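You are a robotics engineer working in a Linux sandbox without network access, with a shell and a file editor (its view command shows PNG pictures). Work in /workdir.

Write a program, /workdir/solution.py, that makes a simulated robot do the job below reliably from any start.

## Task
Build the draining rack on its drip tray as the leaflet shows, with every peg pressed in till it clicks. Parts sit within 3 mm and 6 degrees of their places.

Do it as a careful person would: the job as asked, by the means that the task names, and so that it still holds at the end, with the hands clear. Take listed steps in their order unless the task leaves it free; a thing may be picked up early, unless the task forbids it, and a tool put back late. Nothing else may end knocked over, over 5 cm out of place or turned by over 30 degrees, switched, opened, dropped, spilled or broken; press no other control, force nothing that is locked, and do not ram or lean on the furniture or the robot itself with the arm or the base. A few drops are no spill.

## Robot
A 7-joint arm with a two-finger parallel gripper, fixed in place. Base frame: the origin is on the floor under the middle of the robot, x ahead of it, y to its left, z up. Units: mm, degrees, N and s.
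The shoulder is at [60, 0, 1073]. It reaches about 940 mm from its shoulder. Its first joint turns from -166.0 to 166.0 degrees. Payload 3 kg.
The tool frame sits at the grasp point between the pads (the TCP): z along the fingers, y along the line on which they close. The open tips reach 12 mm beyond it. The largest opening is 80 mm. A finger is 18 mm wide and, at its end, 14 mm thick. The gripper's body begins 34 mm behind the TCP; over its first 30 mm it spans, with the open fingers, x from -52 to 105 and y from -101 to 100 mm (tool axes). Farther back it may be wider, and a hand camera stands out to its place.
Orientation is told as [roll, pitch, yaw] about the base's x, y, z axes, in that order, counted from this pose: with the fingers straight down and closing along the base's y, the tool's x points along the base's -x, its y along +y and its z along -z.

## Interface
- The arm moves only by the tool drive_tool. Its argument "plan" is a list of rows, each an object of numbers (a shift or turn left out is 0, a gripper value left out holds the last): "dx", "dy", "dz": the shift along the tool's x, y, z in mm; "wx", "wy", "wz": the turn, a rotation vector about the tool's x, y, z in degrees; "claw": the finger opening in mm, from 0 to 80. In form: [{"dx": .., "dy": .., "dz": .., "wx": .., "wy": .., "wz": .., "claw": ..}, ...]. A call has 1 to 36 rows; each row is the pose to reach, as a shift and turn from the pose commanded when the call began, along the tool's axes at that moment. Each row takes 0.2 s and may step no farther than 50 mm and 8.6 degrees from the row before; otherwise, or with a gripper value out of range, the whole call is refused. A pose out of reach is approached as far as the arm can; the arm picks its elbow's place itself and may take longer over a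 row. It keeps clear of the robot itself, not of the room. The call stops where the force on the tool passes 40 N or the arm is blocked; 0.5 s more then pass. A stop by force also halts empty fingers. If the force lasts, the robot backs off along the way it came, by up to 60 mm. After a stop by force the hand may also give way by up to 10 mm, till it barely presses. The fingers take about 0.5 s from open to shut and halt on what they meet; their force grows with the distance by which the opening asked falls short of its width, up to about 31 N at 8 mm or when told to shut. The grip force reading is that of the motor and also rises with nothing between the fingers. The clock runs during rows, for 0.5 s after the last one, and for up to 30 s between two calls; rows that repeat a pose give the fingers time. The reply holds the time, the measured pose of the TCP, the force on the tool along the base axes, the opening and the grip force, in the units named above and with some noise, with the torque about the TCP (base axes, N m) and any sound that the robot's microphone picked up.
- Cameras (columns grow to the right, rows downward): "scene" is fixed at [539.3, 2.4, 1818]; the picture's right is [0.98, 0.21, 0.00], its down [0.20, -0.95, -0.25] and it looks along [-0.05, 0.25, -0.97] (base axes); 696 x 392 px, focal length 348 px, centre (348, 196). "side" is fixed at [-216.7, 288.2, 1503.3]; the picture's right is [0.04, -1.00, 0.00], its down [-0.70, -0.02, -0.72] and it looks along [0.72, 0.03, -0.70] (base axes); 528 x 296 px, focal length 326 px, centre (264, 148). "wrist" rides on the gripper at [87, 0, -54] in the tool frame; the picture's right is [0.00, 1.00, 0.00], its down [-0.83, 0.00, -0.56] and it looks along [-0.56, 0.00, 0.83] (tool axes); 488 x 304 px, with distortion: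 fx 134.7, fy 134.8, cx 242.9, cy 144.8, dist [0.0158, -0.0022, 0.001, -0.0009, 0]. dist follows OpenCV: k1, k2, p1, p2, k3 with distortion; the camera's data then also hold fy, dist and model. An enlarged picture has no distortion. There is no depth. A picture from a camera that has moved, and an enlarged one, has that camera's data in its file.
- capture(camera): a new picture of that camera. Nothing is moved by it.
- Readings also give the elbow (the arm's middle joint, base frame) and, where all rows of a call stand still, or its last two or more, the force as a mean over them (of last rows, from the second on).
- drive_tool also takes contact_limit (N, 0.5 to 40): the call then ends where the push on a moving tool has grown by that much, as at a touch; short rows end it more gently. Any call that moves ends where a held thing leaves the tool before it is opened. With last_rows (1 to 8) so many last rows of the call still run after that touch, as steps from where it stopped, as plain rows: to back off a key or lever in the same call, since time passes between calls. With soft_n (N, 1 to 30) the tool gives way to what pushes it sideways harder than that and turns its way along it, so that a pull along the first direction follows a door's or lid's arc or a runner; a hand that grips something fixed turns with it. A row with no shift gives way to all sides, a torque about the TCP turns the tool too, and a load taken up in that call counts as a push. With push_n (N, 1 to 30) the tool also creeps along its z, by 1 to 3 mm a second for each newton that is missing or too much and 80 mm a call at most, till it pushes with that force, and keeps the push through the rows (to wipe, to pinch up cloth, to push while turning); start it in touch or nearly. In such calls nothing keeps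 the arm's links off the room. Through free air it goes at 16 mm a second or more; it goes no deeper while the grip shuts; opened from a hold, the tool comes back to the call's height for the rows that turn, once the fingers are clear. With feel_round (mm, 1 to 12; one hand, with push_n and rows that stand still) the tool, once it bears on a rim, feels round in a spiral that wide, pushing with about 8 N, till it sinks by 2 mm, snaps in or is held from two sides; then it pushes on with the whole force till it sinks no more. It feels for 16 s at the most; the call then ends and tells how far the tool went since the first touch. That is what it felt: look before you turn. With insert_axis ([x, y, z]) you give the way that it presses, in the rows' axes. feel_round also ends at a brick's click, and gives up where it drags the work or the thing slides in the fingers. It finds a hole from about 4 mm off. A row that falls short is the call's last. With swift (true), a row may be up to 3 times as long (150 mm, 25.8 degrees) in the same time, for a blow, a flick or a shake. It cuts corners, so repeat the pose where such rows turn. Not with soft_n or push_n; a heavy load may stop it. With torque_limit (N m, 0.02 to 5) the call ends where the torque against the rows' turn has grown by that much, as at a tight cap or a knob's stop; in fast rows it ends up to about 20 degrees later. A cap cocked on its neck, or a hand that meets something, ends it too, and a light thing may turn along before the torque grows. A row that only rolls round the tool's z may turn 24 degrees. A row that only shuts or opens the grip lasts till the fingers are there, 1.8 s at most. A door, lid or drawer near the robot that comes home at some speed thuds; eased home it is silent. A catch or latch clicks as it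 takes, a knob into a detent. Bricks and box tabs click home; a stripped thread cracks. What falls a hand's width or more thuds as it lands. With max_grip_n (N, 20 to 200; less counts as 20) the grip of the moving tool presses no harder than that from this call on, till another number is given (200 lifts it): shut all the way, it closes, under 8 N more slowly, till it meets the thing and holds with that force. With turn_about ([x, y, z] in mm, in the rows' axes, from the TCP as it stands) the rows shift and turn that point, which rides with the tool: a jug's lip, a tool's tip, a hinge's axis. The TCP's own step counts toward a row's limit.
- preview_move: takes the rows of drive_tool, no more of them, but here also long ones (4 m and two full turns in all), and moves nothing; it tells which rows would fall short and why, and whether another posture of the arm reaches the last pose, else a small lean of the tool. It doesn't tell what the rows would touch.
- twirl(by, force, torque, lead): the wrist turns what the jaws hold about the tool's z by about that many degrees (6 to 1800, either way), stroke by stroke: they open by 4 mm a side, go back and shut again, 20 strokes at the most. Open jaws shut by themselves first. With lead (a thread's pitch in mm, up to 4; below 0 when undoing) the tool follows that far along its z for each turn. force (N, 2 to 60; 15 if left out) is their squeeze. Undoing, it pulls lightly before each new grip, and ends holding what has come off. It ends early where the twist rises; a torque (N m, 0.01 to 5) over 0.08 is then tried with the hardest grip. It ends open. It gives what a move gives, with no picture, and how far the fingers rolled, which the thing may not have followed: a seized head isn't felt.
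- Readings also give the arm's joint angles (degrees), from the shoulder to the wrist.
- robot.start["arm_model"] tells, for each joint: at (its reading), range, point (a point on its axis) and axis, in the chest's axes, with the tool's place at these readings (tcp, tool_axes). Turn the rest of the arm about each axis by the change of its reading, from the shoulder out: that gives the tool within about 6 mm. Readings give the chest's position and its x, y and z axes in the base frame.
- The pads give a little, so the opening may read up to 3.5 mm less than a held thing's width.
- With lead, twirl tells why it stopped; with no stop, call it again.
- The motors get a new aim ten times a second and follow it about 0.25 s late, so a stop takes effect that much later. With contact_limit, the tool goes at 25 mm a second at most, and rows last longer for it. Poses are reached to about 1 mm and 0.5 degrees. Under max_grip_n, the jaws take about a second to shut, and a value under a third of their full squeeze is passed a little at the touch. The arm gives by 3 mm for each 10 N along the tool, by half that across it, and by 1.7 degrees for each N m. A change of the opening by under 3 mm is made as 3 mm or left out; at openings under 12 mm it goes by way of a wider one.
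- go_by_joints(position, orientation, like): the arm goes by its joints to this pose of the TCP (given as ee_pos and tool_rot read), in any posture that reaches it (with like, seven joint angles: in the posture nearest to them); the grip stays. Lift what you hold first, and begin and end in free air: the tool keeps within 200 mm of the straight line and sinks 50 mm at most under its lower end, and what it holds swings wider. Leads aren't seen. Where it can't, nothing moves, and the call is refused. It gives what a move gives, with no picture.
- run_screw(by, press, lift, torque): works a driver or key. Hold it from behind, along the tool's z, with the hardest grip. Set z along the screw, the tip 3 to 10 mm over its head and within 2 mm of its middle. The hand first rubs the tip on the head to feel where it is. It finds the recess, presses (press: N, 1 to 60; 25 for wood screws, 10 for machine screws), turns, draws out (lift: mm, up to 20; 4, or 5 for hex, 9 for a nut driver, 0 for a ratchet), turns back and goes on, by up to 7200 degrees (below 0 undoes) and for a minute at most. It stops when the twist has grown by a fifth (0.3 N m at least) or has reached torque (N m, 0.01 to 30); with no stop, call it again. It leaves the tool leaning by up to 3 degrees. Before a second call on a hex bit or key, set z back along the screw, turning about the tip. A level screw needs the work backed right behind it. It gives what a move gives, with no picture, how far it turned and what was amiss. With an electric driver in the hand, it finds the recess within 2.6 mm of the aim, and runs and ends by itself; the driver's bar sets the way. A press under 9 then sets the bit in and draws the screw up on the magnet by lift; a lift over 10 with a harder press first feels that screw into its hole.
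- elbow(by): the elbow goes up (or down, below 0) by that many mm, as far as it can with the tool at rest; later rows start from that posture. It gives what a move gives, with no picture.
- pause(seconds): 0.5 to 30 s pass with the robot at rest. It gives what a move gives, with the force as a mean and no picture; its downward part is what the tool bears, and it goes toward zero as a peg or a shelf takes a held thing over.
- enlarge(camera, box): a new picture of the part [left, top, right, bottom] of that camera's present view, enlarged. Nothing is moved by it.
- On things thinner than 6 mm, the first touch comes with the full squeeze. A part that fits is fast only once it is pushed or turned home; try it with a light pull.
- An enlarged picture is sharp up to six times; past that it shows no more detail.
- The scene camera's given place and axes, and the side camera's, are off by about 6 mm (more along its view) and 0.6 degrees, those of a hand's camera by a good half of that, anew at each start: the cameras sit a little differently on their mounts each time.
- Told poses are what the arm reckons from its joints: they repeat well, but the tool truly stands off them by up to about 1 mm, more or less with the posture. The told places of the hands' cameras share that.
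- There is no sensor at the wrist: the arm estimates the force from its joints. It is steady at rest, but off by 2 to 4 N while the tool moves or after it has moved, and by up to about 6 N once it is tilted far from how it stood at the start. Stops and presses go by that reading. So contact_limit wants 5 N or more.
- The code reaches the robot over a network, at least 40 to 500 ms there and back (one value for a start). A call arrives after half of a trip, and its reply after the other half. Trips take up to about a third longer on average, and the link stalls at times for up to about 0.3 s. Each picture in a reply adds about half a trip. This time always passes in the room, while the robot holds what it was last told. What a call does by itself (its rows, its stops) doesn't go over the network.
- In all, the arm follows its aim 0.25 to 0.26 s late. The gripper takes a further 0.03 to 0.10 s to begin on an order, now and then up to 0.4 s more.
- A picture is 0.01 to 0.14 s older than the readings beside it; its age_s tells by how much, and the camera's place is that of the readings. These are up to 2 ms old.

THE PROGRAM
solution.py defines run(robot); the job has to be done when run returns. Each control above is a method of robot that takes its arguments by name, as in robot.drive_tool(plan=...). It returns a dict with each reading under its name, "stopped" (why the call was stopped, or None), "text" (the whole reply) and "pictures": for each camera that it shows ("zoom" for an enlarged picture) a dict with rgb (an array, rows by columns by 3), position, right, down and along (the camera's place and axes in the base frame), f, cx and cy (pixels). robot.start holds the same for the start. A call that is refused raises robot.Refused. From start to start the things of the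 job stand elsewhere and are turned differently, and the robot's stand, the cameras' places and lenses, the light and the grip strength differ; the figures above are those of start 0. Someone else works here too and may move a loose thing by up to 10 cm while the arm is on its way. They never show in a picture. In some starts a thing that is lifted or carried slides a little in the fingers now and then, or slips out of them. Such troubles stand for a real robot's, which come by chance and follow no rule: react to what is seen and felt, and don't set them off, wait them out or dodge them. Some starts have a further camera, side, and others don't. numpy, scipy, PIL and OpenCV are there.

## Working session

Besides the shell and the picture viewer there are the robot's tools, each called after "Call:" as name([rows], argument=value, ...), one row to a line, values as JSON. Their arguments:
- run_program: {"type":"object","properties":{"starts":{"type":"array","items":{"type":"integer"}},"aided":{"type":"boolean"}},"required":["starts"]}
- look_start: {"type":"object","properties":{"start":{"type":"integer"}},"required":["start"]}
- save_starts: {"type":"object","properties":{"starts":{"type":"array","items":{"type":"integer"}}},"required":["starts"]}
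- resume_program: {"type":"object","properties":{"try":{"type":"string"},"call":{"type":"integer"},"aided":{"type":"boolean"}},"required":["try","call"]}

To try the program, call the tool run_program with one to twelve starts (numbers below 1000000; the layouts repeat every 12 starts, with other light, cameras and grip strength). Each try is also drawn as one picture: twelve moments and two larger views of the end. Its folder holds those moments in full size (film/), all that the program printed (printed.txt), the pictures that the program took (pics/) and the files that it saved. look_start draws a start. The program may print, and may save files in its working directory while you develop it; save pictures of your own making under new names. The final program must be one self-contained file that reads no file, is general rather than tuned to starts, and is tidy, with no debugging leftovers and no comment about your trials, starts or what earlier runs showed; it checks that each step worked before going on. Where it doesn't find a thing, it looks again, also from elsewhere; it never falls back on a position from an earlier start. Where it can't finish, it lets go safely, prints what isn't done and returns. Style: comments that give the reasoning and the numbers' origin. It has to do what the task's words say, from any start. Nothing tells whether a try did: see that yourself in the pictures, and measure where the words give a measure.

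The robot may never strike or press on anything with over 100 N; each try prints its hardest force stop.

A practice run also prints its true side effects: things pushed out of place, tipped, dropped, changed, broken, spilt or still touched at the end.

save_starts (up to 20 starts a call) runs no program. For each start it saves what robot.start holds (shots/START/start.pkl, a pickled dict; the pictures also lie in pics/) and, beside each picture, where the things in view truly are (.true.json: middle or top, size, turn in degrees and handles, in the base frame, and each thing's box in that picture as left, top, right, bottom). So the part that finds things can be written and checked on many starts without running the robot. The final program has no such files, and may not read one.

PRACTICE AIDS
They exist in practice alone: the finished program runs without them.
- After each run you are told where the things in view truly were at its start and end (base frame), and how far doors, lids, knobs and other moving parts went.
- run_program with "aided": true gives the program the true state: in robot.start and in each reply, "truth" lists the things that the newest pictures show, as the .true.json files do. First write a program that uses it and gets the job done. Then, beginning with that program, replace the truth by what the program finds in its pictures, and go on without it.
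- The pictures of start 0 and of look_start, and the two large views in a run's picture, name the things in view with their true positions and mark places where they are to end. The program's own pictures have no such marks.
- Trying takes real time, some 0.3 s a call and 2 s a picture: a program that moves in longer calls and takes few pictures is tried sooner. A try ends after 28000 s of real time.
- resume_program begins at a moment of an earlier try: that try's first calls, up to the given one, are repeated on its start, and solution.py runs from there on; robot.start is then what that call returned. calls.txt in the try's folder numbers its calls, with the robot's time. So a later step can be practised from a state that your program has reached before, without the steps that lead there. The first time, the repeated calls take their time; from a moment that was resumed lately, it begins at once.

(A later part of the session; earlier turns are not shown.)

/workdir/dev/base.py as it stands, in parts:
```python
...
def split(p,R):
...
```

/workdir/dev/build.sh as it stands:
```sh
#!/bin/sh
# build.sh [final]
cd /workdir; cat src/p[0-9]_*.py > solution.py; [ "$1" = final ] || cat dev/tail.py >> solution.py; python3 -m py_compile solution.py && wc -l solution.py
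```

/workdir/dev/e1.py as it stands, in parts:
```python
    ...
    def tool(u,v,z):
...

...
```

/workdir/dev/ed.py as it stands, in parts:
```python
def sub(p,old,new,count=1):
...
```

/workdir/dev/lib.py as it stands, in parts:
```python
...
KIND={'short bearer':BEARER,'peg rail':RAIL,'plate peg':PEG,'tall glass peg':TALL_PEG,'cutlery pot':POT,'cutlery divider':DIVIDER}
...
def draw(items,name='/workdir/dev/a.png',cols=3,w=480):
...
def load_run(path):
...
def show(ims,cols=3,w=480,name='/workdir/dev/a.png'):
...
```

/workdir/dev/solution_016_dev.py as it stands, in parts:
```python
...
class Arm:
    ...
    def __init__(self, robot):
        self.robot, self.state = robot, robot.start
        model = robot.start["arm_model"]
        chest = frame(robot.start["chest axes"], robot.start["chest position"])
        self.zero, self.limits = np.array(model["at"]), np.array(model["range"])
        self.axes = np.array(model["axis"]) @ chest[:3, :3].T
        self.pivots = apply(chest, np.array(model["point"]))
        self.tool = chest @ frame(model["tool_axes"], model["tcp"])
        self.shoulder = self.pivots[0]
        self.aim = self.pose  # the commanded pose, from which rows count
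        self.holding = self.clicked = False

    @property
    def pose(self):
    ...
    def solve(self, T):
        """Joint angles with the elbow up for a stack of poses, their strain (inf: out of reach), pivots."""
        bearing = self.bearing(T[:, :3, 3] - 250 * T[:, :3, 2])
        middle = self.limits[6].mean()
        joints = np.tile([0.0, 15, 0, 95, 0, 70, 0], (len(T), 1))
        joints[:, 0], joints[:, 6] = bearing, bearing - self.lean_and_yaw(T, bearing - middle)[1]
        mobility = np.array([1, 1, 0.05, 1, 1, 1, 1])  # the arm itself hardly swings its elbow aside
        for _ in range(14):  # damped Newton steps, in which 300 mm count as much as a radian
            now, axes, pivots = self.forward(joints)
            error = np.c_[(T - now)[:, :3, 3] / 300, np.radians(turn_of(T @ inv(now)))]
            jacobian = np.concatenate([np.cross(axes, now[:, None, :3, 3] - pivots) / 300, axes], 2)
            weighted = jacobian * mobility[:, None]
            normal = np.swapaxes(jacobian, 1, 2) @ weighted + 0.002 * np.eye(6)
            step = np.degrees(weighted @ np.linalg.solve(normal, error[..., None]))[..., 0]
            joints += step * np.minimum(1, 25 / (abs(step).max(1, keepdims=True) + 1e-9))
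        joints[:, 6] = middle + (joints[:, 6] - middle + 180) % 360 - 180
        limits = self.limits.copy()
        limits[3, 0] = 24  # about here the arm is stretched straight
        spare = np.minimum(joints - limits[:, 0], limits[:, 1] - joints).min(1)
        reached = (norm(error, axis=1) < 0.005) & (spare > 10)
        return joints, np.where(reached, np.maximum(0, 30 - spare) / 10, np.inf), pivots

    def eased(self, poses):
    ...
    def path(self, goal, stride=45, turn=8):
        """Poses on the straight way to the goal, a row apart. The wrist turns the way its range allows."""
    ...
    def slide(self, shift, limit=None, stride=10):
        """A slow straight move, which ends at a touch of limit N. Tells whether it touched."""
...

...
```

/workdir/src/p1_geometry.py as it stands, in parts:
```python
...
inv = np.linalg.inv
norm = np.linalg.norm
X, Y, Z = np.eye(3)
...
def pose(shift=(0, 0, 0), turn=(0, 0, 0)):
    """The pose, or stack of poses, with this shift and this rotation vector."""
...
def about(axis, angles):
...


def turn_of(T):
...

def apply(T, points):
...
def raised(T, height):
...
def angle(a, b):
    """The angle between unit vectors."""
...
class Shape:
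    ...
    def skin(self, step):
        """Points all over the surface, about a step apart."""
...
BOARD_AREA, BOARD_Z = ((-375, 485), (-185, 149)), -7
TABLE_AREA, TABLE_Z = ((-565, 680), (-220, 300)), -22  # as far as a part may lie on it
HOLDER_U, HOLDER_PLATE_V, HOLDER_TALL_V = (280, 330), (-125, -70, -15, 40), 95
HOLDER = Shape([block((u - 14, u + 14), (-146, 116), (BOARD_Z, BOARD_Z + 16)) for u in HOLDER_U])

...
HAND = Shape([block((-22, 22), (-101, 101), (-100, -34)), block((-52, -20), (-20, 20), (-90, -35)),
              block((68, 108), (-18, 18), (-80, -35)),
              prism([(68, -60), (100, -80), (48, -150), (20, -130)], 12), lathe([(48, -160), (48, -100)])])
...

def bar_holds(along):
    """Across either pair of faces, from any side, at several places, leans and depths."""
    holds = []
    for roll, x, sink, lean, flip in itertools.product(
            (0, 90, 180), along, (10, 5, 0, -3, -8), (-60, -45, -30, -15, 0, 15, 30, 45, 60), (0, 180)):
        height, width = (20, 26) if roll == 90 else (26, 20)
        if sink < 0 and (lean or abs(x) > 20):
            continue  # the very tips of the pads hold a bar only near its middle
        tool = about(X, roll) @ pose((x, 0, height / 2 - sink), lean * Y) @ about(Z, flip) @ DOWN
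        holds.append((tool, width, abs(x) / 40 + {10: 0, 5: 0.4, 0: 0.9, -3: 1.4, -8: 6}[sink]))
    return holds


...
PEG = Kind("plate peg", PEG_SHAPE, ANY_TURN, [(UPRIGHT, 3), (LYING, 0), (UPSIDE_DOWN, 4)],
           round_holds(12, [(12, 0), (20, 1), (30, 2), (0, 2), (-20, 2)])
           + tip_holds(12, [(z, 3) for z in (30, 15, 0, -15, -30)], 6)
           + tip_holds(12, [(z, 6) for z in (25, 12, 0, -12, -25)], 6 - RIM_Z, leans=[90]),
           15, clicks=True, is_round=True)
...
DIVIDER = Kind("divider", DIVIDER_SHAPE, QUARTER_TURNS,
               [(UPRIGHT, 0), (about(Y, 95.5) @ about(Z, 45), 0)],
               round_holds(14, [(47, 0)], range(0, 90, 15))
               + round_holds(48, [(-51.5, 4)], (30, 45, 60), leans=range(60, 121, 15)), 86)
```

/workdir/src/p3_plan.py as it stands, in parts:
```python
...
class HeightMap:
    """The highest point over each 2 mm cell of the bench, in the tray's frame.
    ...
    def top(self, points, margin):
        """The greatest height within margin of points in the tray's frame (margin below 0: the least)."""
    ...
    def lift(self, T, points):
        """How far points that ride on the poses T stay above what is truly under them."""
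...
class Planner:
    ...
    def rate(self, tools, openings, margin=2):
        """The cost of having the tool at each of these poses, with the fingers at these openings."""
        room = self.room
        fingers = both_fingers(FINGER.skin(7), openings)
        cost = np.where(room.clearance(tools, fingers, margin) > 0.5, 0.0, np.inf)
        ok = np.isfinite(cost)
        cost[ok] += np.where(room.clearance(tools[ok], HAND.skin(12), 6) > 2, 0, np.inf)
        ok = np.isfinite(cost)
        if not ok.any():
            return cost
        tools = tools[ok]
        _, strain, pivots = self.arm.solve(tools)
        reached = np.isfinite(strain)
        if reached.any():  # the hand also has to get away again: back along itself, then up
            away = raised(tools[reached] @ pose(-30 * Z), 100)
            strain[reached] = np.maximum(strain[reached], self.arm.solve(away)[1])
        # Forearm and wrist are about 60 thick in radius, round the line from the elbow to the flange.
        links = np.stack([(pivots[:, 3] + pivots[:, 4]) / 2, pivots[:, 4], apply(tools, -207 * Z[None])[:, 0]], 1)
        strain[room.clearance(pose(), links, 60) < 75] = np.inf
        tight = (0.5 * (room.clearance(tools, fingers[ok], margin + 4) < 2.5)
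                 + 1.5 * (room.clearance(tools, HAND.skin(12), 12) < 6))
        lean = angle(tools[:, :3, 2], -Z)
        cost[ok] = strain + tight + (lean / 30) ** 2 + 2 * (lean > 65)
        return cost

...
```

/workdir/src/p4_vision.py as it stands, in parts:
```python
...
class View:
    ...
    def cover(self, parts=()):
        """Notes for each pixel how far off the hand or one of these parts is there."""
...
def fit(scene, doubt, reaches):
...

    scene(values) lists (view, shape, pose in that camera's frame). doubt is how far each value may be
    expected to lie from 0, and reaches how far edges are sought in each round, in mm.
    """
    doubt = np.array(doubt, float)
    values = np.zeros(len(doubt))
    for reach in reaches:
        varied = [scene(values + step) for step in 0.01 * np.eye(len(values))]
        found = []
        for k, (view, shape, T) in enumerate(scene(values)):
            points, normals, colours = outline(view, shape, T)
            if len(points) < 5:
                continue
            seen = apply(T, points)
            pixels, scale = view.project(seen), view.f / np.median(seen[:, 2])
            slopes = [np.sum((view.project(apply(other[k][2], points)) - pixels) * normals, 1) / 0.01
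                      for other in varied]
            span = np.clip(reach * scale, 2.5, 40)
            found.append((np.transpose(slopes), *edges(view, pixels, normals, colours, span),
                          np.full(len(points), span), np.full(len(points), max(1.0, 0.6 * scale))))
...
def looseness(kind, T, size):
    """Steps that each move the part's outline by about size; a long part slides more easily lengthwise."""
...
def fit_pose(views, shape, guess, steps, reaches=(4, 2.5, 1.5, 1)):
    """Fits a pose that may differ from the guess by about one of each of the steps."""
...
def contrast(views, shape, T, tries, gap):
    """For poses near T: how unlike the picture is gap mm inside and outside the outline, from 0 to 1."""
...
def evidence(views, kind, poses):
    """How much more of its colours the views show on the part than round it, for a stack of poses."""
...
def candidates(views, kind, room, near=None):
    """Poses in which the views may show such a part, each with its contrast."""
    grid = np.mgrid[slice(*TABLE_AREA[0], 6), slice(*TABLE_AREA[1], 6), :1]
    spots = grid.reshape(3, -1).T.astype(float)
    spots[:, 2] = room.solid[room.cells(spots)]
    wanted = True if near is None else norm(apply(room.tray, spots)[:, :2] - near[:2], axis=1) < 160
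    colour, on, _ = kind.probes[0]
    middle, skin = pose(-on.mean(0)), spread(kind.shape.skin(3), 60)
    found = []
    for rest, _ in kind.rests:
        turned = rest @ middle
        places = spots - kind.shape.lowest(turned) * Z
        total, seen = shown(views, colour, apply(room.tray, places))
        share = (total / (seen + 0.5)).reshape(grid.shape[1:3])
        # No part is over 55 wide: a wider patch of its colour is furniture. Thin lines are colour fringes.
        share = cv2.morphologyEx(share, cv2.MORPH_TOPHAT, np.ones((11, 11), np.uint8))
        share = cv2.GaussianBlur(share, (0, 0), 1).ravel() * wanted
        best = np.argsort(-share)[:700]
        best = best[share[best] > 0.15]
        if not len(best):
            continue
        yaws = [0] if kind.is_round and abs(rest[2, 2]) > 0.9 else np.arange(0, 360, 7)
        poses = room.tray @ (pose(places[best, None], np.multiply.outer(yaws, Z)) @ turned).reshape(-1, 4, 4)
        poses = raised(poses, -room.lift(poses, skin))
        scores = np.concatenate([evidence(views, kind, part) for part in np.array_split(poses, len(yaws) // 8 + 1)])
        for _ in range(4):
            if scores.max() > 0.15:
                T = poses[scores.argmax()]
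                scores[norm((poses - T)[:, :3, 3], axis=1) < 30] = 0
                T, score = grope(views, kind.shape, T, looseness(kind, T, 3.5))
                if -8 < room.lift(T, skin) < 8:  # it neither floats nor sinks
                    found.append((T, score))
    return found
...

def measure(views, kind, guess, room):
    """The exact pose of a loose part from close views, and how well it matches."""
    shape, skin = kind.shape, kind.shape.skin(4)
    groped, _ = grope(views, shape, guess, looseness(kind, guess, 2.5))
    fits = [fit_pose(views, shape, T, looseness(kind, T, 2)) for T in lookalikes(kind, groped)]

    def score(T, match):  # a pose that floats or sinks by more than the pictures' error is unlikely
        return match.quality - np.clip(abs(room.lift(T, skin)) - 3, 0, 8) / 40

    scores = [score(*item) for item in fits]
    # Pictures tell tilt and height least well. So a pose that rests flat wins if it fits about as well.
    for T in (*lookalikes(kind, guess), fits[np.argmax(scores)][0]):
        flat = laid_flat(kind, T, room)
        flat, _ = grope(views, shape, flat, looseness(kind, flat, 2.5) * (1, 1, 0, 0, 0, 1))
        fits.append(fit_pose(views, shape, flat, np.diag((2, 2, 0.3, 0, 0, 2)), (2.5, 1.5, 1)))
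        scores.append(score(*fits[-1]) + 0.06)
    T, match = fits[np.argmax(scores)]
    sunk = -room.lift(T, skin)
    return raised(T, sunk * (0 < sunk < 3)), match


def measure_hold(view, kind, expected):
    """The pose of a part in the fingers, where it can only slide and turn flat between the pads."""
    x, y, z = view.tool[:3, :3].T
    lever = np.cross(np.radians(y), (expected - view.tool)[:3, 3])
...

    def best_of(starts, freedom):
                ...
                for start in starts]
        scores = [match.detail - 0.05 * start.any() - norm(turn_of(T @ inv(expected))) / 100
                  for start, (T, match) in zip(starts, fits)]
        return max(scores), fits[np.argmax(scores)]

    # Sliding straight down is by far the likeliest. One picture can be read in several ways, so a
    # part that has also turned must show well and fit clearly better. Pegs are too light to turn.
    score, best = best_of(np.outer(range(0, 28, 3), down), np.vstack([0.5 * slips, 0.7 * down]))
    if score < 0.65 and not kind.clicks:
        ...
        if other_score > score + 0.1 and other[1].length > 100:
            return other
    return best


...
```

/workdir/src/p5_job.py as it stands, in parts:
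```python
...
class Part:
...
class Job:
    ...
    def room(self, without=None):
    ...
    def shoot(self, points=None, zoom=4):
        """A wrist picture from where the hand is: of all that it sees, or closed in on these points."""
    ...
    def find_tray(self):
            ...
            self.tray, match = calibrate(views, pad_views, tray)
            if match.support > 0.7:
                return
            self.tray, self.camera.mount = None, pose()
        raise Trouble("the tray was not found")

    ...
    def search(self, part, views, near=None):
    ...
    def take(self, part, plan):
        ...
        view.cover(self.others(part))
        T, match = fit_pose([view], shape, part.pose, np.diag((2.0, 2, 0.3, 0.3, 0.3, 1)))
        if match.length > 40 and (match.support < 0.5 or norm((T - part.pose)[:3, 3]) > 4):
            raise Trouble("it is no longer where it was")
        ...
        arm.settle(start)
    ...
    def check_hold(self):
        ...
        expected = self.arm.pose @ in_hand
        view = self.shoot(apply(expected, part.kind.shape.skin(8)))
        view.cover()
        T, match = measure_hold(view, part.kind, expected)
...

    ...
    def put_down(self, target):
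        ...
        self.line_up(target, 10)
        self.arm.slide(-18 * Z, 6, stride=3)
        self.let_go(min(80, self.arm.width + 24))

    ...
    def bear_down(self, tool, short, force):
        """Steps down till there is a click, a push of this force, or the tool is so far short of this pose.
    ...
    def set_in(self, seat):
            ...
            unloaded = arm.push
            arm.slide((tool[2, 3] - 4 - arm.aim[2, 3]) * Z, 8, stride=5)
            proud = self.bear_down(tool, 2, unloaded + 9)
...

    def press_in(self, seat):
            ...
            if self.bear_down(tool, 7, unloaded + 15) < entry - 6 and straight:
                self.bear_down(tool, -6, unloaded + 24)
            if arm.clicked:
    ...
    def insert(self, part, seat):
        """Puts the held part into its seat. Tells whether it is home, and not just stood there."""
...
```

View /tmp/m.jpg

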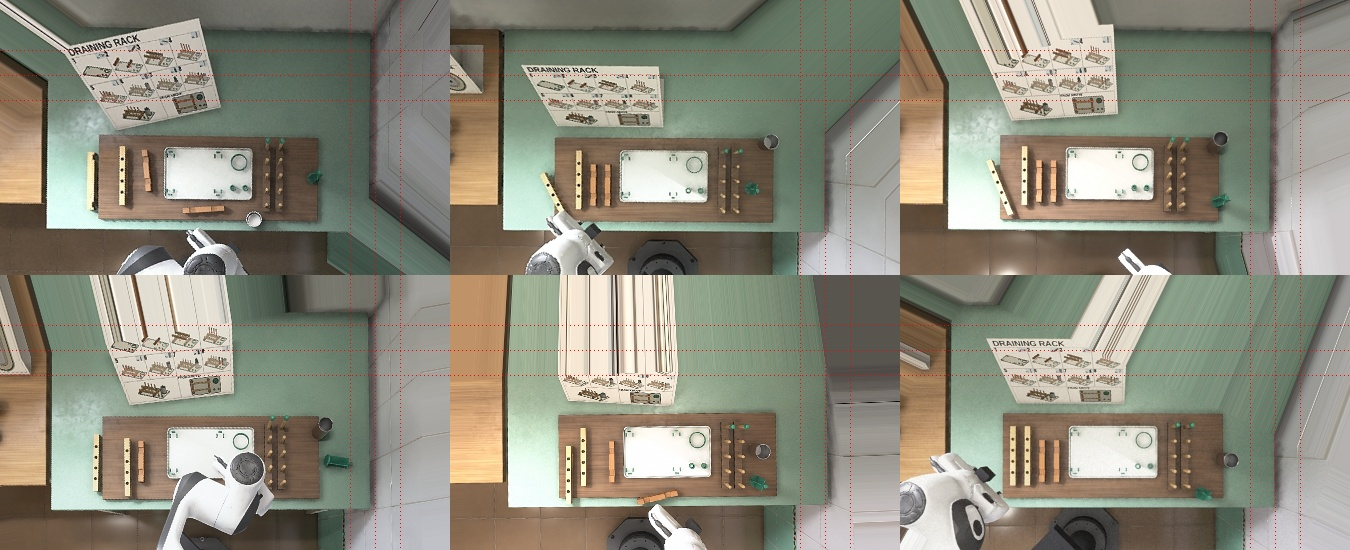

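```bash
cd /workdir/dev && cat t_hold.py | head -40; python3 - <<'E'
import glob,re,numpy as np
for f in sorted(glob.glob('/workdir/runs/*/log.txt')):
    for l in open(f):
        if ' hold d ' in l and 'EXP' in l and 'ERR' in l:
            g=lambda k: np.array(re.search(k+r'\[(.*?)\]',l).group(1).split(),float)
            try: e,x,d=g('ERR'),g('EXP'),g('hold d ')
            except: continue
            if np.linalg.norm(x)>3 or np.linalg.norm(e)>2.6: print(f[14:-8],re.sub(r' +',' ',l.strip())[:3],d,re.search(r's\d\.\d\d d\S+',l).group(0),re.search(r'w \S+',l).group(0),'ERR',e,'EXP',x,l.split()[-2])
E
```

```text
from holds import *
name=sys.argv[1]; kind={k.name:k for k in KIND.values()}[name]
H=holds(['013_start1205','013_start1200','012_start1207','011_start10'],(name,)); rng=np.random.default_rng(1)
g={'plate peg':30,'tall peg':52,'pot':28,'divider':47,'rail':8,'bearer':8}[name]; bad=0; n=0; t0=time.time()
for run,c,v,_ in H:
    v.cover(); T0=v.tool@pose((0,0,g))@DOWN
    if kind is DIVIDER: T0=max([T0@about(Z,a) for a in range(0,90,15)],key=lambda T:fit_pose([v],kind.shape,T,looseness(kind,T,1))[1].support)
    R,m=measure_hold(v,kind,T0); out=['%s %d ref %s d%.2f'%(run,c,(inv(v.tool)@R)[:3,3],m.detail)]; tip=lambda T:apply(inv(v.tool)@T,np.array([[0,0,kind.shape.lowest(pose())]]))[0]
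    for k in range(3):
        s=[(0,rng.uniform(3,10),0),(rng.uniform(-2,2),rng.uniform(0,4),rng.uniform(-10,10)),(rng.uniform(-4,4),rng.uniform(-2,8),rng.uniform(-5,5))][k]
        E=v.tool@inv(pose((s[0],0,s[1]),s[2]*Y))@inv(v.tool)@R
        T,mm=measure_hold(v,kind,E); e=tip(T)-tip(R); n+=1
        if norm(e)>1.2: bad+=1; out.append('slip %s err %s d%.2f'%(np.array(s),e,mm.detail))
    if len(out)>1 or m.detail<.8 or norm((R-T0)[:3,3])>1.8: print(' | '.join(out),flush=True)
print(name,bad,'of',n,'%.0fs'%(time.time()-t0))
014_start1205 281 [1.4 0.2 9.2] s0.87 d0.84 w 10.3 ERR [-0.7 -0.3  5.4] EXP [ 0.4  0.6 14.5] 0/1
014_start1205 377 [-3.3  0.4  9.3] s0.82 d0.84 w 10.3 ERR [ 3.7  4.  -2.5] EXP [1.3 1.1 6.6] 0/3
014_start1205 404 [-1.  -0.5 -5.1] s0.93 d0.92 w 11.0 ERR [1.6 2.5 2.7] EXP [ 0.6  2.1 -2.4] 0/0
014_start1205 517 [-5.3 -0.4  1. ] s0.94 d0.94 w 11.3 ERR [ 2.9  4.1 -1.5] EXP [-0.9  0.7  0.4] 0/0
014_start2404 252 [ 3.1 -0.  11.4] s0.78 d0.70 w 10.4 ERR [-1.2 -1.7  8.3] EXP [ 0.9  0.6 19.7] 0/1
014_start2406 220 [-6.3  0.1 -1.6] s0.92 d0.89 w 10.8 ERR [-1.8 -2.  -1. ] EXP [ 2.6  2.5 -2.5] 90/98
014_start2406 350 [ 1.5  0.5 11.9] s0.92 d0.90 w 10.8 ERR [-1.6 -1.8 -0.2] EXP [-0.1 -1.  11.7] 0/0
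014_start2407 127 [-1.   0.3  1.8] s0.94 d0.85 w 19.6 ERR [-0.2  0.8  1.6] EXP [0.7 0.3 3.4] 0/0
014_start2407 447 [ 4.   0.2 -1.6] s1.00 d0.99 w 11.0 ERR [-0.8 -0.1 -0. ] EXP [ 2.1  2.6 -1.7] 0/8
014_start2409 477 [ 2.6 -0.4  0.4] s0.88 d0.84 w 10.6 ERR [-3.  -2.3 13.3] EXP [-1.1 -0.7 14.1] 0/0
016_start1205 394 [-0.2  0.1 17.2] s0.88 d0.83 w 11.0 ERR [-0.7  1.  -1.1] EXP [-0.6  0.8 16.1] 0/1
016_start1205 498 [-5.5 -0.   3.2] s0.93 d0.77 w 12.7 ERR [ 3.2  3.8 -3.8] EXP [-0.3  0.3  0.2] 96/95
016_start1205 522 [ 0.8 -0.3  0.7] s0.88 d0.83 w 13.1 ERR [1.9 1.  1.4] EXP [1.7 1.3 2.5] 0/0
016_start2401 199 [-0.   0.2 -0.6] s0.80 d0.72 w 11.2 ERR [ 0.7  0.9 -2.3] EXP [ 0.9  0.8 -2.9] 0/0
016_start2401 230 [ 5.8 -0.8 -3.6] s0.73 d0.78 w 11.3 ERR [-0.6 -5.5  2. ] EXP [ 0.4  0.7 -0.6] 0/0
016_start2401 235 [0.1 0.1 1.3] s0.75 d0.83 w 11.3 ERR [-5.6 -0.5  1.1] EXP [-5.6 -0.6  2.4] 0/5
016_start2404 331 [-0.  -0.4 17.4] s0.90 d0.85 w 10.9 ERR [ 0.7  0.5 -1.2] EXP [ 0.6  0.9 16.2] 0/1
016_start2404 356 [ 0.6 -0.   3.2] s0.87 d0.80 w 11.2 ERR [ 0.4  0.6 -0.3] EXP [0.4 0.7 2.9] 0/1
016_start2405 442 [-5.8 -0.1  2.3] s0.90 d0.80 w 12.7 ERR [ 3.1  2.3 -4.9] EXP [-0.7 -1.5 -1.7] 95/95
016_start2406 241 [-5.1  0.3  3.7] s0.93 d0.86 w 11.3 ERR [ 2.   5.5 -2.7] EXP [ 0.8  0.  -0. ] 0/0
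016_start2406 244 [-0.1  0.  -0.2] s0.93 d0.74 w 11.3 ERR [ 0.8  5.9 -2.4] EXP [ 0.8  5.8 -2.7] 0/5
016_start2406 408 [-3.3  0.4  0.8] s0.84 d0.85 w 54.0 ERR [0.3 0.1 1. ] EXP [-1. -3. -0.] 0/1
016_start2408 211 [-0.   0.1 -0.4] s0.82 d0.75 w 11.1 ERR [-2.2  0.2  2. ] EXP [-2.3  0.1  1.6] 0/1
016_start2409 221 [-0.  -0.2  3.4] s0.83 d0.74 w 11.2 ERR [-0.1 -0.4 -2.8] EXP [-0.2 -0.2  0.6] 0/1
016_start2409 225 [-0.1  0.2  5.9] s0.83 d0.80 w 11.2 ERR [-2.  -0.2 -4.3] EXP [-2.1 -0.5  1.7] 0/2
016_start2409 229 [-0.1  0.  -0. ] s0.78 d0.72 w 11.2 ERR [-5.8 -0.6 -0.8] EXP [-6.  -0.6 -0.8] 0/3
016_start2409 297 [ 0.3 -0.   2.7] s0.90 d0.76 w 11.5 ERR [ 0.3  0.8 -2.9] EXP [ 0.2  0.7 -0.1] 0/0
016_start2409 435 [-0.  -0.1  3. ] s0.91 d0.89 w 11.2 ERR [-1.4 -1.  -2.2] EXP [-1.5 -0.9  0.8] 0/1
016_start2409 439 [-0.1 -0.1  1.6] s0.82 d0.76 w 11.2 ERR [-1.5 -0.8 -2.5] EXP [-1.6 -0.8 -0.9] 0/1
016_start2409 443 [-0.2  0.2  1.4] s0.79 d0.75 w 11.2 ERR [-1.7 -0.8 -2. ] EXP [-1.9 -1.1 -0.5] 0/1
016_start2409 447 [-0.2 -0.1  1.5] s0.79 d0.75 w 11.2 ERR [-1.5 -0.7 -2.1] EXP [-1.7 -0.6 -0.6] 0/2
016_start2409 467 [-0.3  1.6  3.2] s0.93 d0.92 w 11.2 ERR [ 1.4 -1.6 -2.8] EXP [ 0.9 -0.   0.4] 0/2
018_start3600 111 [-0.7 -0.7  0.9] s0.91 d0.86 w 19.8 ERR [ 2.   1.9 -0.8] EXP [1.1 1.9 0.1] 0/0
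018_start3600 202 [ 1.2 -2.   1. ] s0.96 d0.96 w 25.8 ERR [-0.2  2.9 -0.9] EXP [0.1 0.8 0.7] 90/90
018_start3604 179 [4.4 0.8 3.7] s0.87 d0.86 w 25.5 ERR [ 4.2 -0.4 -0.4] EXP [5.2 0.4 5.3] 90/90
023_start3600 337 [ 0.1 -0.1  3.6] s0.81 d0.72 w 11.0 ERR [-0.  -0.1 -3.9] EXP [ 0.1 -0.  -0.2] 0/0
023_start3600 950 [ 0.  -0.1  0.1] s0.63 d0.64 w 11.0 ERR [ 1.8  0.2 -6.4] EXP [ 1.8  0.2 -6.3] 1/179
023_start3602 273 [ 0.   0.1 24.6] s0.88 d0.87 w 10.9 ERR [ 0.6  0.4 -1.4] EXP [ 0.6  0.4 23.2] 0/0
023_start3604 228 [ 4.5 -0.4 24.4] s0.86 d0.82 w 11.2 ERR [ 0.8 -0.5 -7.9] EXP [ 0.6 -0.  16.9] 0/1
023_start3604 312 [ 0.3 -0.5  2.3] s0.92 d0.86 w 11.6 ERR [ 0.9 -0.1 -3.5] EXP [ 0.4 -0.1 -1.2] 0/0
023_start3604 633 [1.2 0.2 0.3] s0.95 d0.81 w 10.5 ERR [ 0.8 -1.4 -2.2] EXP [ 1.  -0.3 -1.9] 90/88
023_start3604 667 [ 0.   0.4 -0.1] s0.95 d0.96 w 10.9 ERR [ 1.9  1.5 -2.7] EXP [ 2.2  1.3 -2.7] 0/1
023_start3604 675 [ 0.3 -0.3  0.1] s0.88 d0.82 w 10.9 ERR [ 1.7  0.9 -2.6] EXP [ 1.5  1.  -2.3] 1/1
023_start3604 682 [0.7 0.1 0.3] s0.91 d0.92 w 10.9 ERR [ 1.5  0.7 -2.6] EXP [ 1.6  0.7 -1.8] 0/0
023_start3604 690 [-0.3 -0.1 -0. ] s0.93 d0.95 w 10.9 ERR [ 1.2  0.7 -2.5] EXP [ 1.1  0.7 -2.7] 1/0
023_start3604 698 [-0.2  0.3  0.1] s0.91 d0.94 w 10.9 ERR [ 0.9  0.1 -2.6] EXP [ 1.1 -0.2 -2.7] 1/1
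023_start3604 713 [ 0.2 -0.   0.2] s0.90 d0.93 w 10.9 ERR [ 0.8  0.7 -2.4] EXP [ 0.7  0.7 -2.1] 1/1
023_start3604 805 [-0.  -0.2  2.3] s0.78 d0.82 w 54.4 ERR [ 0.3 -0.9 -3.1] EXP [-0.3  0.3 -1.2] 0/0
023_start3607 70  [-0.6 -0.1 -0.7] s0.88 d0.81 w 19.5 ERR [-0.2 -0.4 -2.2] EXP [-0.7 -0.7 -2.9] 0/0
023_start3607 120 [-0.1 -0.6  0.7] s0.92 d0.90 w 19.8 ERR [ 0.7 -0.5 -2.5] EXP [ 0.3 -0.1 -1.8] 0/0
023_start3607 330 [-0.2 -0.4  0.9] s0.91 d0.89 w 10.8 ERR [ 0.2  0.3 -2.7] EXP [-0.2  0.2 -1.8] 0/0
023_start3607 495 [ 0.1 -0.3  0.8] s0.72 d0.74 w 11.2 ERR [ 0.3 -1.1 -2.5] EXP [ 0.1 -0.7 -1.7] 0/1
023_start3607 788 [0.  0.1 0.2] s0.90 d0.81 w 11.2 ERR [ 0.8  1.1 -3.3] EXP [ 0.8  1.1 -3.1] 0/1
024_start3600 278 [ 0.  -0.3  3.6] s0.78 d0.71 w 11.0 ERR [-0.1  0.5 -3.2] EXP [-0.   0.8  0.4] 0/0
024_start3600 373 [ 4.6  0.1 26.3] s0.62 d0.60 w 11.4 ERR [  0.4  -0.1 -27.8] EXP [ 0.6 -0.2 -1.1] 0/0
024_start3600 385 [ 1.  -0.   5.9] s0.66 d0.67 w 11.4 ERR [ -0.1   0.  -33.6] EXP [ -0.2   0.  -27.6] 0/0
024_start3604 623 [ 4.4  0.3 25. ] s0.94 d0.94 w 15.3 ERR [-0.4 -0.7 -1.9] EXP [-0.3 -1.  23.5] 0/0
024_start4801 70  [-0.3 -0.2 18. ] s0.89 d0.88 w 19.0 ERR [-0.9 -0.3 -0.9] EXP [-1.2 -0.5 17. ] 0/0
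024_start4801 369 [-0.5  0.2 14.7] s0.95 d0.87 w 10.6 ERR [-1.3  0.5 -2.4] EXP [-1.1 -0.1 12.3] 90/105
024_start4801 637 [0.1 0.3 0.3] s0.80 d0.80 w 10.6 ERR [-4.  -3.4 -0.5] EXP [-4.4 -3.4 -0.4] 0/24
024_start4801 739 [-0.4  0.5 -1.5] s0.63 d0.54 w 10.6 ERR [-1.7  1.9 -5.7] EXP [-1.2  1.5 -7.2] 90/91
024_start4801 988 [-3.6  0.  -0.3] s0.95 d0.93 w 13.3 ERR [-1.2  0.5  0.9] EXP [-2.  -3.   0.5] 0/4
024_start4801 116 [18.1 -0.1 10.4] s0.61 d0.63 w 11.0 ERR [ -0.4  -0.1 -21.5] EXP [-0.5  0.1 -0.6] 0/1
024_start4805 147 [ 0.  -1.   0.2] s0.49 d0.45 w 19.8 ERR [ 44.4 -41.9  -0.2] EXP [ 43.7 -42.6   0.1] 0/0
024_start4805 185 [-0.3 -0.7 -0.2] s0.67 d0.63 w 19.8 ERR [ 30.6 -28.6   0.1] EXP [ 30.3 -29.2  -0. ] 0/0
024_start4805 230 [-0.1 -0.8 -0.6] s0.67 d0.65 w 19.8 ERR [ 29.5 -28.8   0.7] EXP [ 29.  -29.4   0.1] 0/1
024_start4805 273 [ 0.  -1.3 -0.1] s0.64 d0.51 w 19.5 ERR [ -0.9   2.4 -42.2] EXP [ -1.    1.1 -42.2] 90/89
024_start4805 468 [-0.6 -0.2 -2.2] s0.99 d0.99 w 10.5 ERR [ 0.4  0.4 -0.9] EXP [ 0.3  0.5 -3.2] 90/88
024_start4805 582 [ 0.5 -0.2  3. ] s0.82 d0.64 w 11.1 ERR [ 0.6  0.7 -3.5] EXP [ 0.4  0.7 -0.4] 0/1
024_start4805 590 [ 2.2 -0.  11.9] s0.52 d0.52 w 11.1 ERR [ -1.5  -3.4 -10.4] EXP [-1.5 -3.3  1.7] 0/1
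024_start4805 684 [-0.1 -0.6 -0.1] s0.54 d0.58 w 10.8 ERR [  3.6   1.3 -10.3] EXP [  3.6   0.7 -10.5] 0/176
024_start4805 691 [-0.1 -0.3 -0.1] s0.48 d0.48 w 10.8 ERR [  3.9   1.1 -10.6] EXP [  3.9   0.8 -10.7] 0/176
024_start4805 795 [-0.2 -0.3 -0.3] s0.88 d0.74 w 10.2 ERR [0.2 1.5 2.4] EXP [-0.1  1.1  2.2] 90/83
024_start4810 420 [-0.3 -0.3 25.5] s0.91 d0.91 w 11.0 ERR [ 0.1  0.5 -1.4] EXP [-0.2  0.4 24.1] 0/1
```

```bash
cd /workdir/dev && cat > t_h2.py <<'E'
from lib import *
import os
KN={k.name:k for k in KIND.values()}
def samples(kinds):
    for f in sorted(glob.glob('/workdir/runs/*/dump.pkl')):
        run=f.split('/')[3]
        if run<'016': continue
        V,D=load_run(run)
        for r in D.get('rec',[]):
            if r['what']=='hold' and r['kind'] in kinds and r['truth']:
                t=min(r['truth'],key=lambda t:norm(r['guess'][:3,3]-t['centre']))
                v=V[r['calls'][0]]; v.cover(); yield run,r['calls'][0],v,KN[r['kind']],r['guess'],t
if __name__=='__main__':
  items=[]
  for run,c,v,kind,E,t in samples(['plate peg']):
    if (run,c) in (('024_start3600',462),('023_start3604',228)) or (run=='024_start4801' and c>1100) or (run=='024_start3600' and c in(278,)) :
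        x,y,z=v.tool[:3,:3].T
        out=[]
        for s in range(0,28,3):
            T,m=fit_pose([v],kind.shape,raised(E,-s),np.array([np.r_[.5*x,0,0,0],np.r_[.5*z,0,0,0],np.r_[0,0,.7,0,0,0],np.r_[.5*y,0,0,0],np.r_[0,0,0,.5*y]]),(3,2,1.5,1))
            out.append('%.0f:%.2f/%.2f/%.2f'%(E[2,3]-T[2,3],m.support,m.detail,contrast([v],kind.shape,T,T[None],1.5)[0]))
            if s==0: items.append((v,[(kind.shape,T)],c))
        print(run,c,'true %.1f'%(E[2,3]-t['centre'][2]),*out)
  draw(items[:6],cols=3)
E
python3 t_h2.py
```

```text
023_start3604 228 true 16.9 -0:0.78/0.52/0.37 3:0.78/0.55/0.39 6:0.76/0.49/0.38 9:0.86/0.69/0.41 12:0.89/0.72/0.42 15:0.78/0.62/0.43 19:0.91/0.81/0.49 22:0.87/0.77/0.41 25:0.85/0.78/0.40 27:0.77/0.64/0.41
024_start3600 278 true 0.4 0:0.72/0.57/0.35 4:0.79/0.71/0.35 6:0.68/0.59/0.28 9:0.72/0.65/0.29 12:0.66/0.64/0.28 15:0.62/0.57/0.29 18:0.61/0.53/0.28 22:0.61/0.52/0.31 24:0.63/0.61/0.30 27:0.65/0.64/0.31
```

View /workdir/dev/a.png

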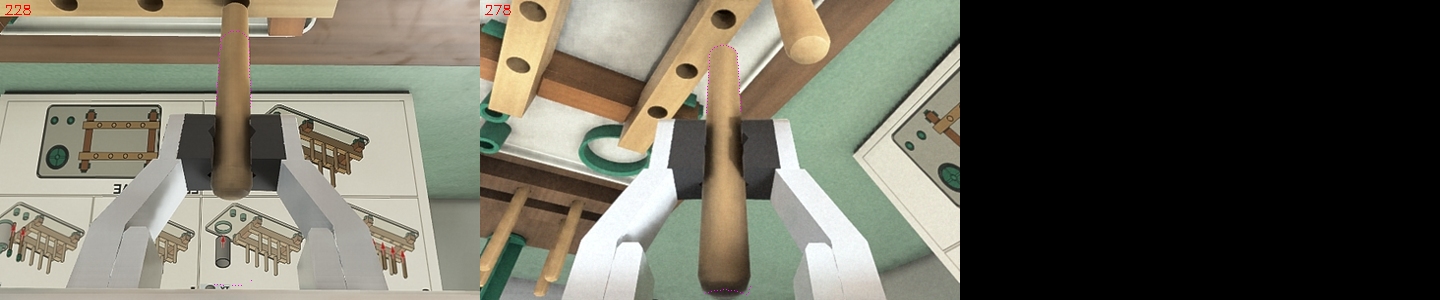

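```bash
cd /workdir/dev && cp -r ../src ../bak/src_024 && cat ed.py && python3 - <<'E'
from ed import *
# --- walls
sub(G,'''TABLE_AREA, TABLE_Z = ((-565, 680), (-220, 300)), -22  # as far as a part may lie on it
''','''TABLE_AREA, TABLE_Z = ((-565, 680), (-220, 300)), -22  # as far as a part may lie on it
ELBOW_ROOM = 690  # along u, either way: to the wall at one end, and the crockery on the next table at the other
''')
sub(A,'''        self.holding = self.clicked = False
''','''        self.holding = self.clicked = False
        self.bench = None  # the tray's frame, once it is known: it tells where the wall is
''')
sub(A,'''        """Joint angles with the elbow up for a stack of poses, their strain (inf: out of reach), pivots."""''',
'''        """For a stack of poses: joint angles with the elbow up, their strain (inf: out of reach), and
        three points in the forearm and the wrist, which are about 60 thick in radius."""''')
sub(A,'''        reached = (norm(error, axis=1) < 0.005) & (spare > 10)
        return joints, np.where(reached, np.maximum(0, 30 - spare) / 10, np.inf), pivots
''','''        links = np.stack([(pivots[:, 3] + pivots[:, 4]) / 2, pivots[:, 4], apply(T, -207 * Z[None])[:, 0]], 1)
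        if self.bench is not None:  # 2 mm from the wall count as a degree from a joint's limit
            hand, wrist = (abs(apply(inv(self.bench), points)[..., 0]).max(1)
                           for points in (apply(T, HAND.skin(40)), links))
            spare = np.minimum(spare, 5 + (ELBOW_ROOM - np.maximum(hand, wrist + 60)) / 2)
        reached = (norm(error, axis=1) < 0.005) & (spare > 10)
        return joints, np.where(reached, np.maximum(0, 30 - spare) / 10, np.inf), links
''')
sub(P,'_, strain, pivots = self.arm.solve(tools)','_, strain, links = self.arm.solve(tools)')
sub(P,'''        # Forearm and wrist are about 60 thick in radius, round the line from the elbow to the flange.
        links = np.stack([(pivots[:, 3] + pivots[:, 4]) / 2, pivots[:, 4], apply(tools, -207 * Z[None])[:, 0]], 1)
''','')
sub(J,'''            if match.support > 0.7:
                return
''','''            if match.support > 0.7:
                arm.bench = self.tray
                return
''')
# --- bars moved along themselves
sub(V,'''def measure(views, kind, guess, room):''','''def realigned(views, kind, T, match):
    """A bar's long edges fit anywhere along it, and its holes one pitch off: so a fit is tried all along it."""
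    if kind.is_round or kind is DIVIDER or match.detail > 0.88:
        return T, match
    starts = T @ pose(np.outer(range(-105, 106, 7), X))
    other = max((fit_pose(views, kind.shape, start, looseness(kind, start, 1)) for start in starts),
                key=lambda item: item[1].quality)
    return other if other[1].quality > match.quality + 0.08 else (T, match)


def measure(views, kind, guess, room):''')
sub(V,'''    T, match = fits[np.argmax(scores)]
    sunk''','''    T, match = realigned(views, kind, *fits[np.argmax(scores)])
    sunk''')
sub(V,'''        scores = [match.detail - 0.05 * start.any() - norm(turn_of(T @ inv(expected))) / 100
                  for start, (T, match) in zip(starts, fits)]
''','''        scores = [match.detail - start.any() * (0.05 if match.quality > 0.7 else 0.2)
                  - norm(turn_of(T @ inv(expected))) / 100 for start, (T, match) in zip(starts, fits)]
''')
sub(V,'''    # Sliding straight down is by far the likeliest. One picture can be read in several ways, so a
    # part that has also turned must show well and fit clearly better. Pegs are too light to turn.
''','''    # Sliding straight down is by far the likeliest. One picture can be read in several ways, so a part
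    # that has slid, and still more one that has turned, must fit clearly better. Pegs are too light to turn.
''')
sub(V,'''            return other
    return best
''','''            best = other
    return realigned([view], kind, *best)
''')
sub(V,'np.outer(range(0, 28, 3), down)','np.outer(range(0, MOST_SLIDE + 1, 3), down)')
sub(G,'''def bar_holds(along):''','''MOST_SLIDE = 27  # a part that slides any farther in the fingers is out of them


def bar_holds(along):''')
sub(J,'''        T, match = fit_pose([view], shape, part.pose, np.diag((2.0, 2, 0.3, 0.3, 0.3, 1)))
        if''','''        T, match = realigned([view], part.kind, *fit_pose([view], shape, part.pose, np.diag((2, 2, 0.3, 0.3, 0.3, 1))))
        if''')
sub(J,'''        view = self.shoot(apply(expected, part.kind.shape.skin(8)))
''','''        view = self.shoot(np.vstack(apply(raised(expected, (0, -MOST_SLIDE)), part.kind.shape.skin(8))))
''')
# --- go on until it touches
sub(J,'self.arm.slide(-18 * Z, 6, stride=3)','self.arm.slide(-(10 + MOST_SLIDE) * Z, 6, stride=3)')
sub(J,'arm.slide((tool[2, 3] - 4 - arm.aim[2, 3]) * Z, 8, stride=5)','arm.slide((tool[2, 3] - MOST_SLIDE - arm.aim[2, 3]) * Z, 8, stride=5)')
sub(J,'self.bear_down(tool, -6, unloaded + 24)','self.bear_down(tool, -MOST_SLIDE, unloaded + 24)')
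# --- leaning pegs, and not on the leaflet
sub(V,'''    wanted = True if near is None else norm(apply(room.tray, spots)[:, :2] - near[:2], axis=1) < 160
''','''    wanted = room.top(spots, 0) < spots[:, 2] + 35  # not on the leaflet, whose drawings look like parts
    if near is not None:
        wanted &= norm(apply(room.tray, spots)[:, :2] - near[:2], axis=1) < 160
''')
sub(V,'''        poses = raised(poses, -room.lift(poses, skin))
''','''        if kind.clicks and len(yaws) > 1:  # across an edge a peg tips till its middle is lowest
            tips = poses[:, None] @ about(Y, np.arange(-50, 51, 10))
            poses = tips[np.arange(len(tips)), room.lift(tips, skin[:20]).argmax(1)]
        poses = raised(poses, -room.lift(poses, skin))
''')
E
./build.sh; cat > /tmp/s.py <<'E'
import sys; sys.path.insert(0,'/workdir/dev')
from lib import *
KN={k.name:k for k in KIND.values()}
print(HAND.skin(40).shape, HAND.skin(40).min(0), HAND.skin(40).max(0))
V,D=load_run('024_start4810')
for r in D['rec']:
    if r['what']=='candidates' and r['kind']=='plate peg' and r['calls'][-1]<300:
        parts=[Part(KN[k],T) for k,T in r['parts'] if T is not None]
        lost=min([p for p in parts if p.kind is PEG],key=lambda p:(inv(D['tray'])@p.pose)[0,3]); parts.remove(lost)
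        vs=[V[c] for c in r['calls']]
        for v in vs: v.cover(parts)
        t=time.time(); f=candidates(vs,PEG,HeightMap(D['tray'],parts),lost.pose[:3,3] if len(vs)==2 else None)
        print(r['calls'],'%.1fs'%(time.time()-t),[('%.2f'%s,(inv(D['tray'])@T)[:3,3].round().tolist(),round(float(angle(T[:3,2],Z)))) for T,s in sorted(f,key=lambda x:-x[1])[:3]])
        if len(vs)==2: keep=vs
show([v.rgb for v in keep],cols=2,w=640)
E
python3 /tmp/s.py
```

```text
def sub(p,old,new,count=1):
    p='/workdir/'+p; s=open(p).read()
    assert s.count(old)>=1,(p,old)
    assert count!=1 or s.count(old)==1,('many',p,old)
    open(p,'w').write(s.replace(old,new))
def between(p,a,b,new):
    p='/workdir/'+p; s=open(p).read(); i=s.index(a); j=s.index(b,i+1) if b else len(s)
    open(p,'w').write(s[:i]+new+s[j:])
G,A,P,V,J='src/p1_geometry.py','src/p2_arm.py','src/p3_plan.py','src/p4_vision.py','src/p5_job.py'
2045 solution.py
(135, 3) [ -52. -101. -160.] [108. 101. -34.]
[219, 221] 0.7s [('0.27', [27.0, 145.0, -8.0], 91), ('0.27', [63.0, 144.0, -7.0], 92), ('0.22', [-75.0, 10.0, 56.0], 172)]
[219, 221] 0.6s [('0.27', [27.0, 145.0, -8.0], 91), ('0.27', [63.0, 144.0, -7.0], 92), ('0.22', [-75.0, 10.0, 56.0], 172)]
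[223, 225, 227, 229, 231, 233] 1.9s [('0.34', [250.0, 140.0, -2.0], 89), ('0.33', [216.0, 141.0, -4.0], 94), ('0.31', [305.0, 141.0, -4.0], 89)]
[223, 225, 227, 229, 231, 233] 1.6s [('0.34', [250.0, 140.0, -2.0], 89), ('0.33', [216.0, 141.0, -4.0], 94), ('0.31', [305.0, 141.0, -4.0], 89)]
[243, 245, 247, 249, 251, 253] 1.8s [('0.31', [259.0, 145.0, -8.0], 88), ('0.24', [551.0, -216.0, 16.0], 167), ('0.24', [550.0, -216.0, 18.0], 13)]
[243, 245, 247, 249, 251, 253] 1.7s [('0.31', [259.0, 145.0, -8.0], 88), ('0.24', [551.0, -216.0, 16.0], 167), ('0.24', [550.0, -216.0, 18.0], 13)]
[283, 285] 0.6s [('0.27', [53.0, 142.0, -4.0], 89), ('0.27', [-47.0, 143.0, -5.0], 89)]
[283, 285] 0.6s [('0.27', [53.0, 142.0, -4.0], 89), ('0.27', [-47.0, 143.0, -5.0], 89)]
[287, 289, 291, 293, 295, 297] 1.9s [('0.36', [277.0, 143.0, -5.0], 93), ('0.30', [-35.0, 144.0, -7.0], 89), ('0.25', [-65.0, -4.0, 43.0], 166)]
[287, 289, 291, 293, 295, 297] 1.6s [('0.36', [277.0, 143.0, -5.0], 93), ('0.30', [-35.0, 144.0, -7.0], 89), ('0.25', [-65.0, -4.0, 43.0], 166)]
```

View /workdir/dev/a.png

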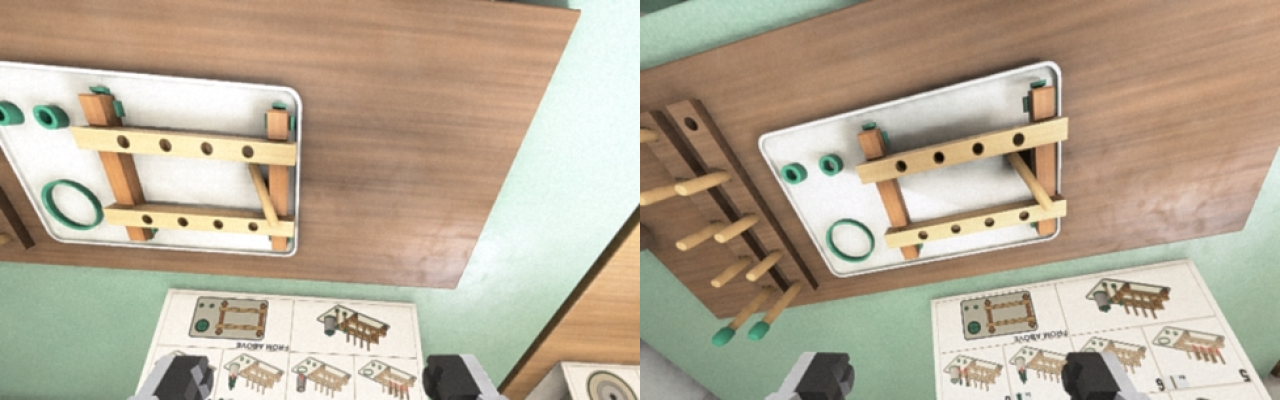

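```bash
cd /workdir/dev && python3 - <<'E'
from ed import *
sub(V,'''        if kind.clicks and len(yaws) > 1:  # across an edge a peg tips till its middle is lowest
            tips = poses[:, None] @ about(Y, np.arange(-50, 51, 10))
            poses = tips[np.arange(len(tips)), room.lift(tips, skin[:20]).argmax(1)]
''','')
sub(V,'''    found = []
    for rest, _ in kind.rests:
        turned = rest @ middle
''','''    leaning = about(Y, (45, 60, 75, 105, 120, 135)) if kind.clicks else ()  # a peg often falls across an edge
    found = []
    for rest in (*(rest for rest, _ in kind.rests), *leaning):
        turned = rest @ middle
''')
E
sed -i 's/HeightMap(D\[.tray.\],parts)/HeightMap(D["tray"],parts if (k:=1-k) else [])/; s/^for r in D/k=0\nfor r in D/' /tmp/s.py; python3 /tmp/s.py
```

```text
(135, 3) [ -52. -101. -160.] [108. 101. -34.]
[219, 221] 2.2s [('0.29', [-20.0, 138.0, 3.0], 82), ('0.28', [-48.0, 138.0, 3.0], 77), ('0.27', [10.0, 138.0, 2.0], 109)]
[219, 221] 1.9s [('0.34', [-73.0, 5.0, 24.0], 118), ('0.33', [-72.0, 5.0, 23.0], 61), ('0.32', [-73.0, 5.0, 22.0], 123)]
[223, 225, 227, 229, 231, 233] 8.5s [('0.34', [-117.0, 184.0, -7.0], 66), ('0.34', [247.0, 135.0, 4.0], 102), ('0.34', [250.0, 140.0, -2.0], 89)]
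[223, 225, 227, 229, 231, 233] 8.6s [('0.34', [-117.0, 184.0, -7.0], 66), ('0.34', [247.0, 135.0, 4.0], 102), ('0.34', [250.0, 140.0, -2.0], 89)]
[243, 245, 247, 249, 251, 253] 8.6s [('0.37', [-582.0, 188.0, -14.0], 72), ('0.32', [445.0, 141.0, -2.0], 99), ('0.32', [226.0, 137.0, 4.0], 80)]
[243, 245, 247, 249, 251, 253] 8.2s [('0.37', [-582.0, 188.0, -14.0], 72), ('0.32', [445.0, 141.0, -2.0], 99), ('0.32', [226.0, 137.0, 4.0], 80)]
[283, 285] 2.1s [('0.29', [-71.0, -18.0, 39.0], 112), ('0.28', [64.0, 131.0, 12.0], 124), ('0.27', [53.0, 142.0, -4.0], 89)]
[283, 285] 2.0s [('0.28', [-75.0, 14.0, 21.0], 56), ('0.28', [64.0, 131.0, 12.0], 124), ('0.27', [53.0, 142.0, -4.0], 89)]
[287, 289, 291, 293, 295, 297] 9.1s [('0.36', [277.0, 143.0, -5.0], 93), ('0.35', [282.0, 138.0, 0.0], 105), ('0.35', [258.0, 139.0, -0.0], 75)]
[287, 289, 291, 293, 295, 297] 10.6s [('0.36', [277.0, 143.0, -5.0], 93), ('0.35', [282.0, 138.0, 0.0], 105), ('0.35', [258.0, 139.0, -0.0], 75)]
```

```bash
cd /workdir/dev && cat > t_c2.py <<'E'
from lib import *
from multiprocessing import Pool
KN={k.name:k for k in KIND.values()}
def one(run):
    V,D=load_run(run); out=[]; done=set()
    for r in D.get('rec',[]):
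        if r['what']=='candidates' and r['kind'] in('plate peg','tall peg') and r['calls'][-1] not in done and len(r['calls'])==2:
            done.add(r['calls'][-1]); kind=KN[r['kind']]
            parts=[Part(KN[k],T) for k,T in r['parts'] if T is not None]
            # pegs already home belong to their rail
            mine=[p for p in parts if p.kind is kind]
            lost=max(mine,key=lambda p:min([norm(p.pose[:3,3]-t['centre']) for t in r['truth']]+[150])-norm(p.pose[:2,3]-(V[r['calls'][0]].tool[:2,3]+V[r['calls'][1]].tool[:2,3])/2)/10); parts.remove(lost)
            known=lambda c:any(norm(p.pose[:3,3]-c)<5 for p in parts)
            free=[]
            for t in r['truth']:
                c=np.array(t['centre'])
                if known(c): continue
                if t['tilt']<3 and abs(c[2]-815)<2.5: parts.append(Part(kind,pose(c)))
                else: free.append(c)
            vs=[V[c] for c in r['calls']]
            for v in vs: v.cover(parts)
            f=candidates(vs,kind,HeightMap(D['tray'],parts),lost.pose[:3,3])+candidates(vs,kind,HeightMap(D['tray'],[]),lost.pose[:3,3])
            e=[(s,evidence(vs,kind,T[None])[0],min([norm(T[:3,3]-c) for c in free]+[999])) for T,s in f]
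            tr=[x for x in e if x[2]<20]; fa=[x for x in e if x[2]>45]
            fm=lambda l:['%.2f/%.2f'%x[:2] for x in sorted(l,key=lambda x:-x[0])[:2]]+['e%.2f'%max([x[1] for x in l]+[0])]
            out.append('%s %d %s T%s F%s'%(run[:3]+run[9:],r['calls'][0],kind.name[0],fm(tr),fm(fa)))
    return out
if __name__=='__main__':
    runs=[f.split('/')[3] for f in sorted(glob.glob('/workdir/runs/*/dump.pkl')) if f.split('/')[3]>'018']
    for o in Pool(6).map(one,runs):
        for l in o: print(l.replace("'",''))
E
nproc; OMP_NUM_THREADS=1 python3 t_c2.py
```

```text
2
Still running in the background as job /tmp/bash_jobs.1000/566af5c018e7 (pid 6645).
```

```bash
ps aux | grep t_c2 | head; cat /tmp/bash_jobs.1000/566af5c018e7/stdout | head; free -g
```

```text
agent     6881  0.0  0.0   4320  2668 ?        S    18:27   0:00 grep t_c2
2
               total        used        free      shared  buff/cache   available
Mem:               3           3           0           0           0           0
Swap:              0           0           0
```

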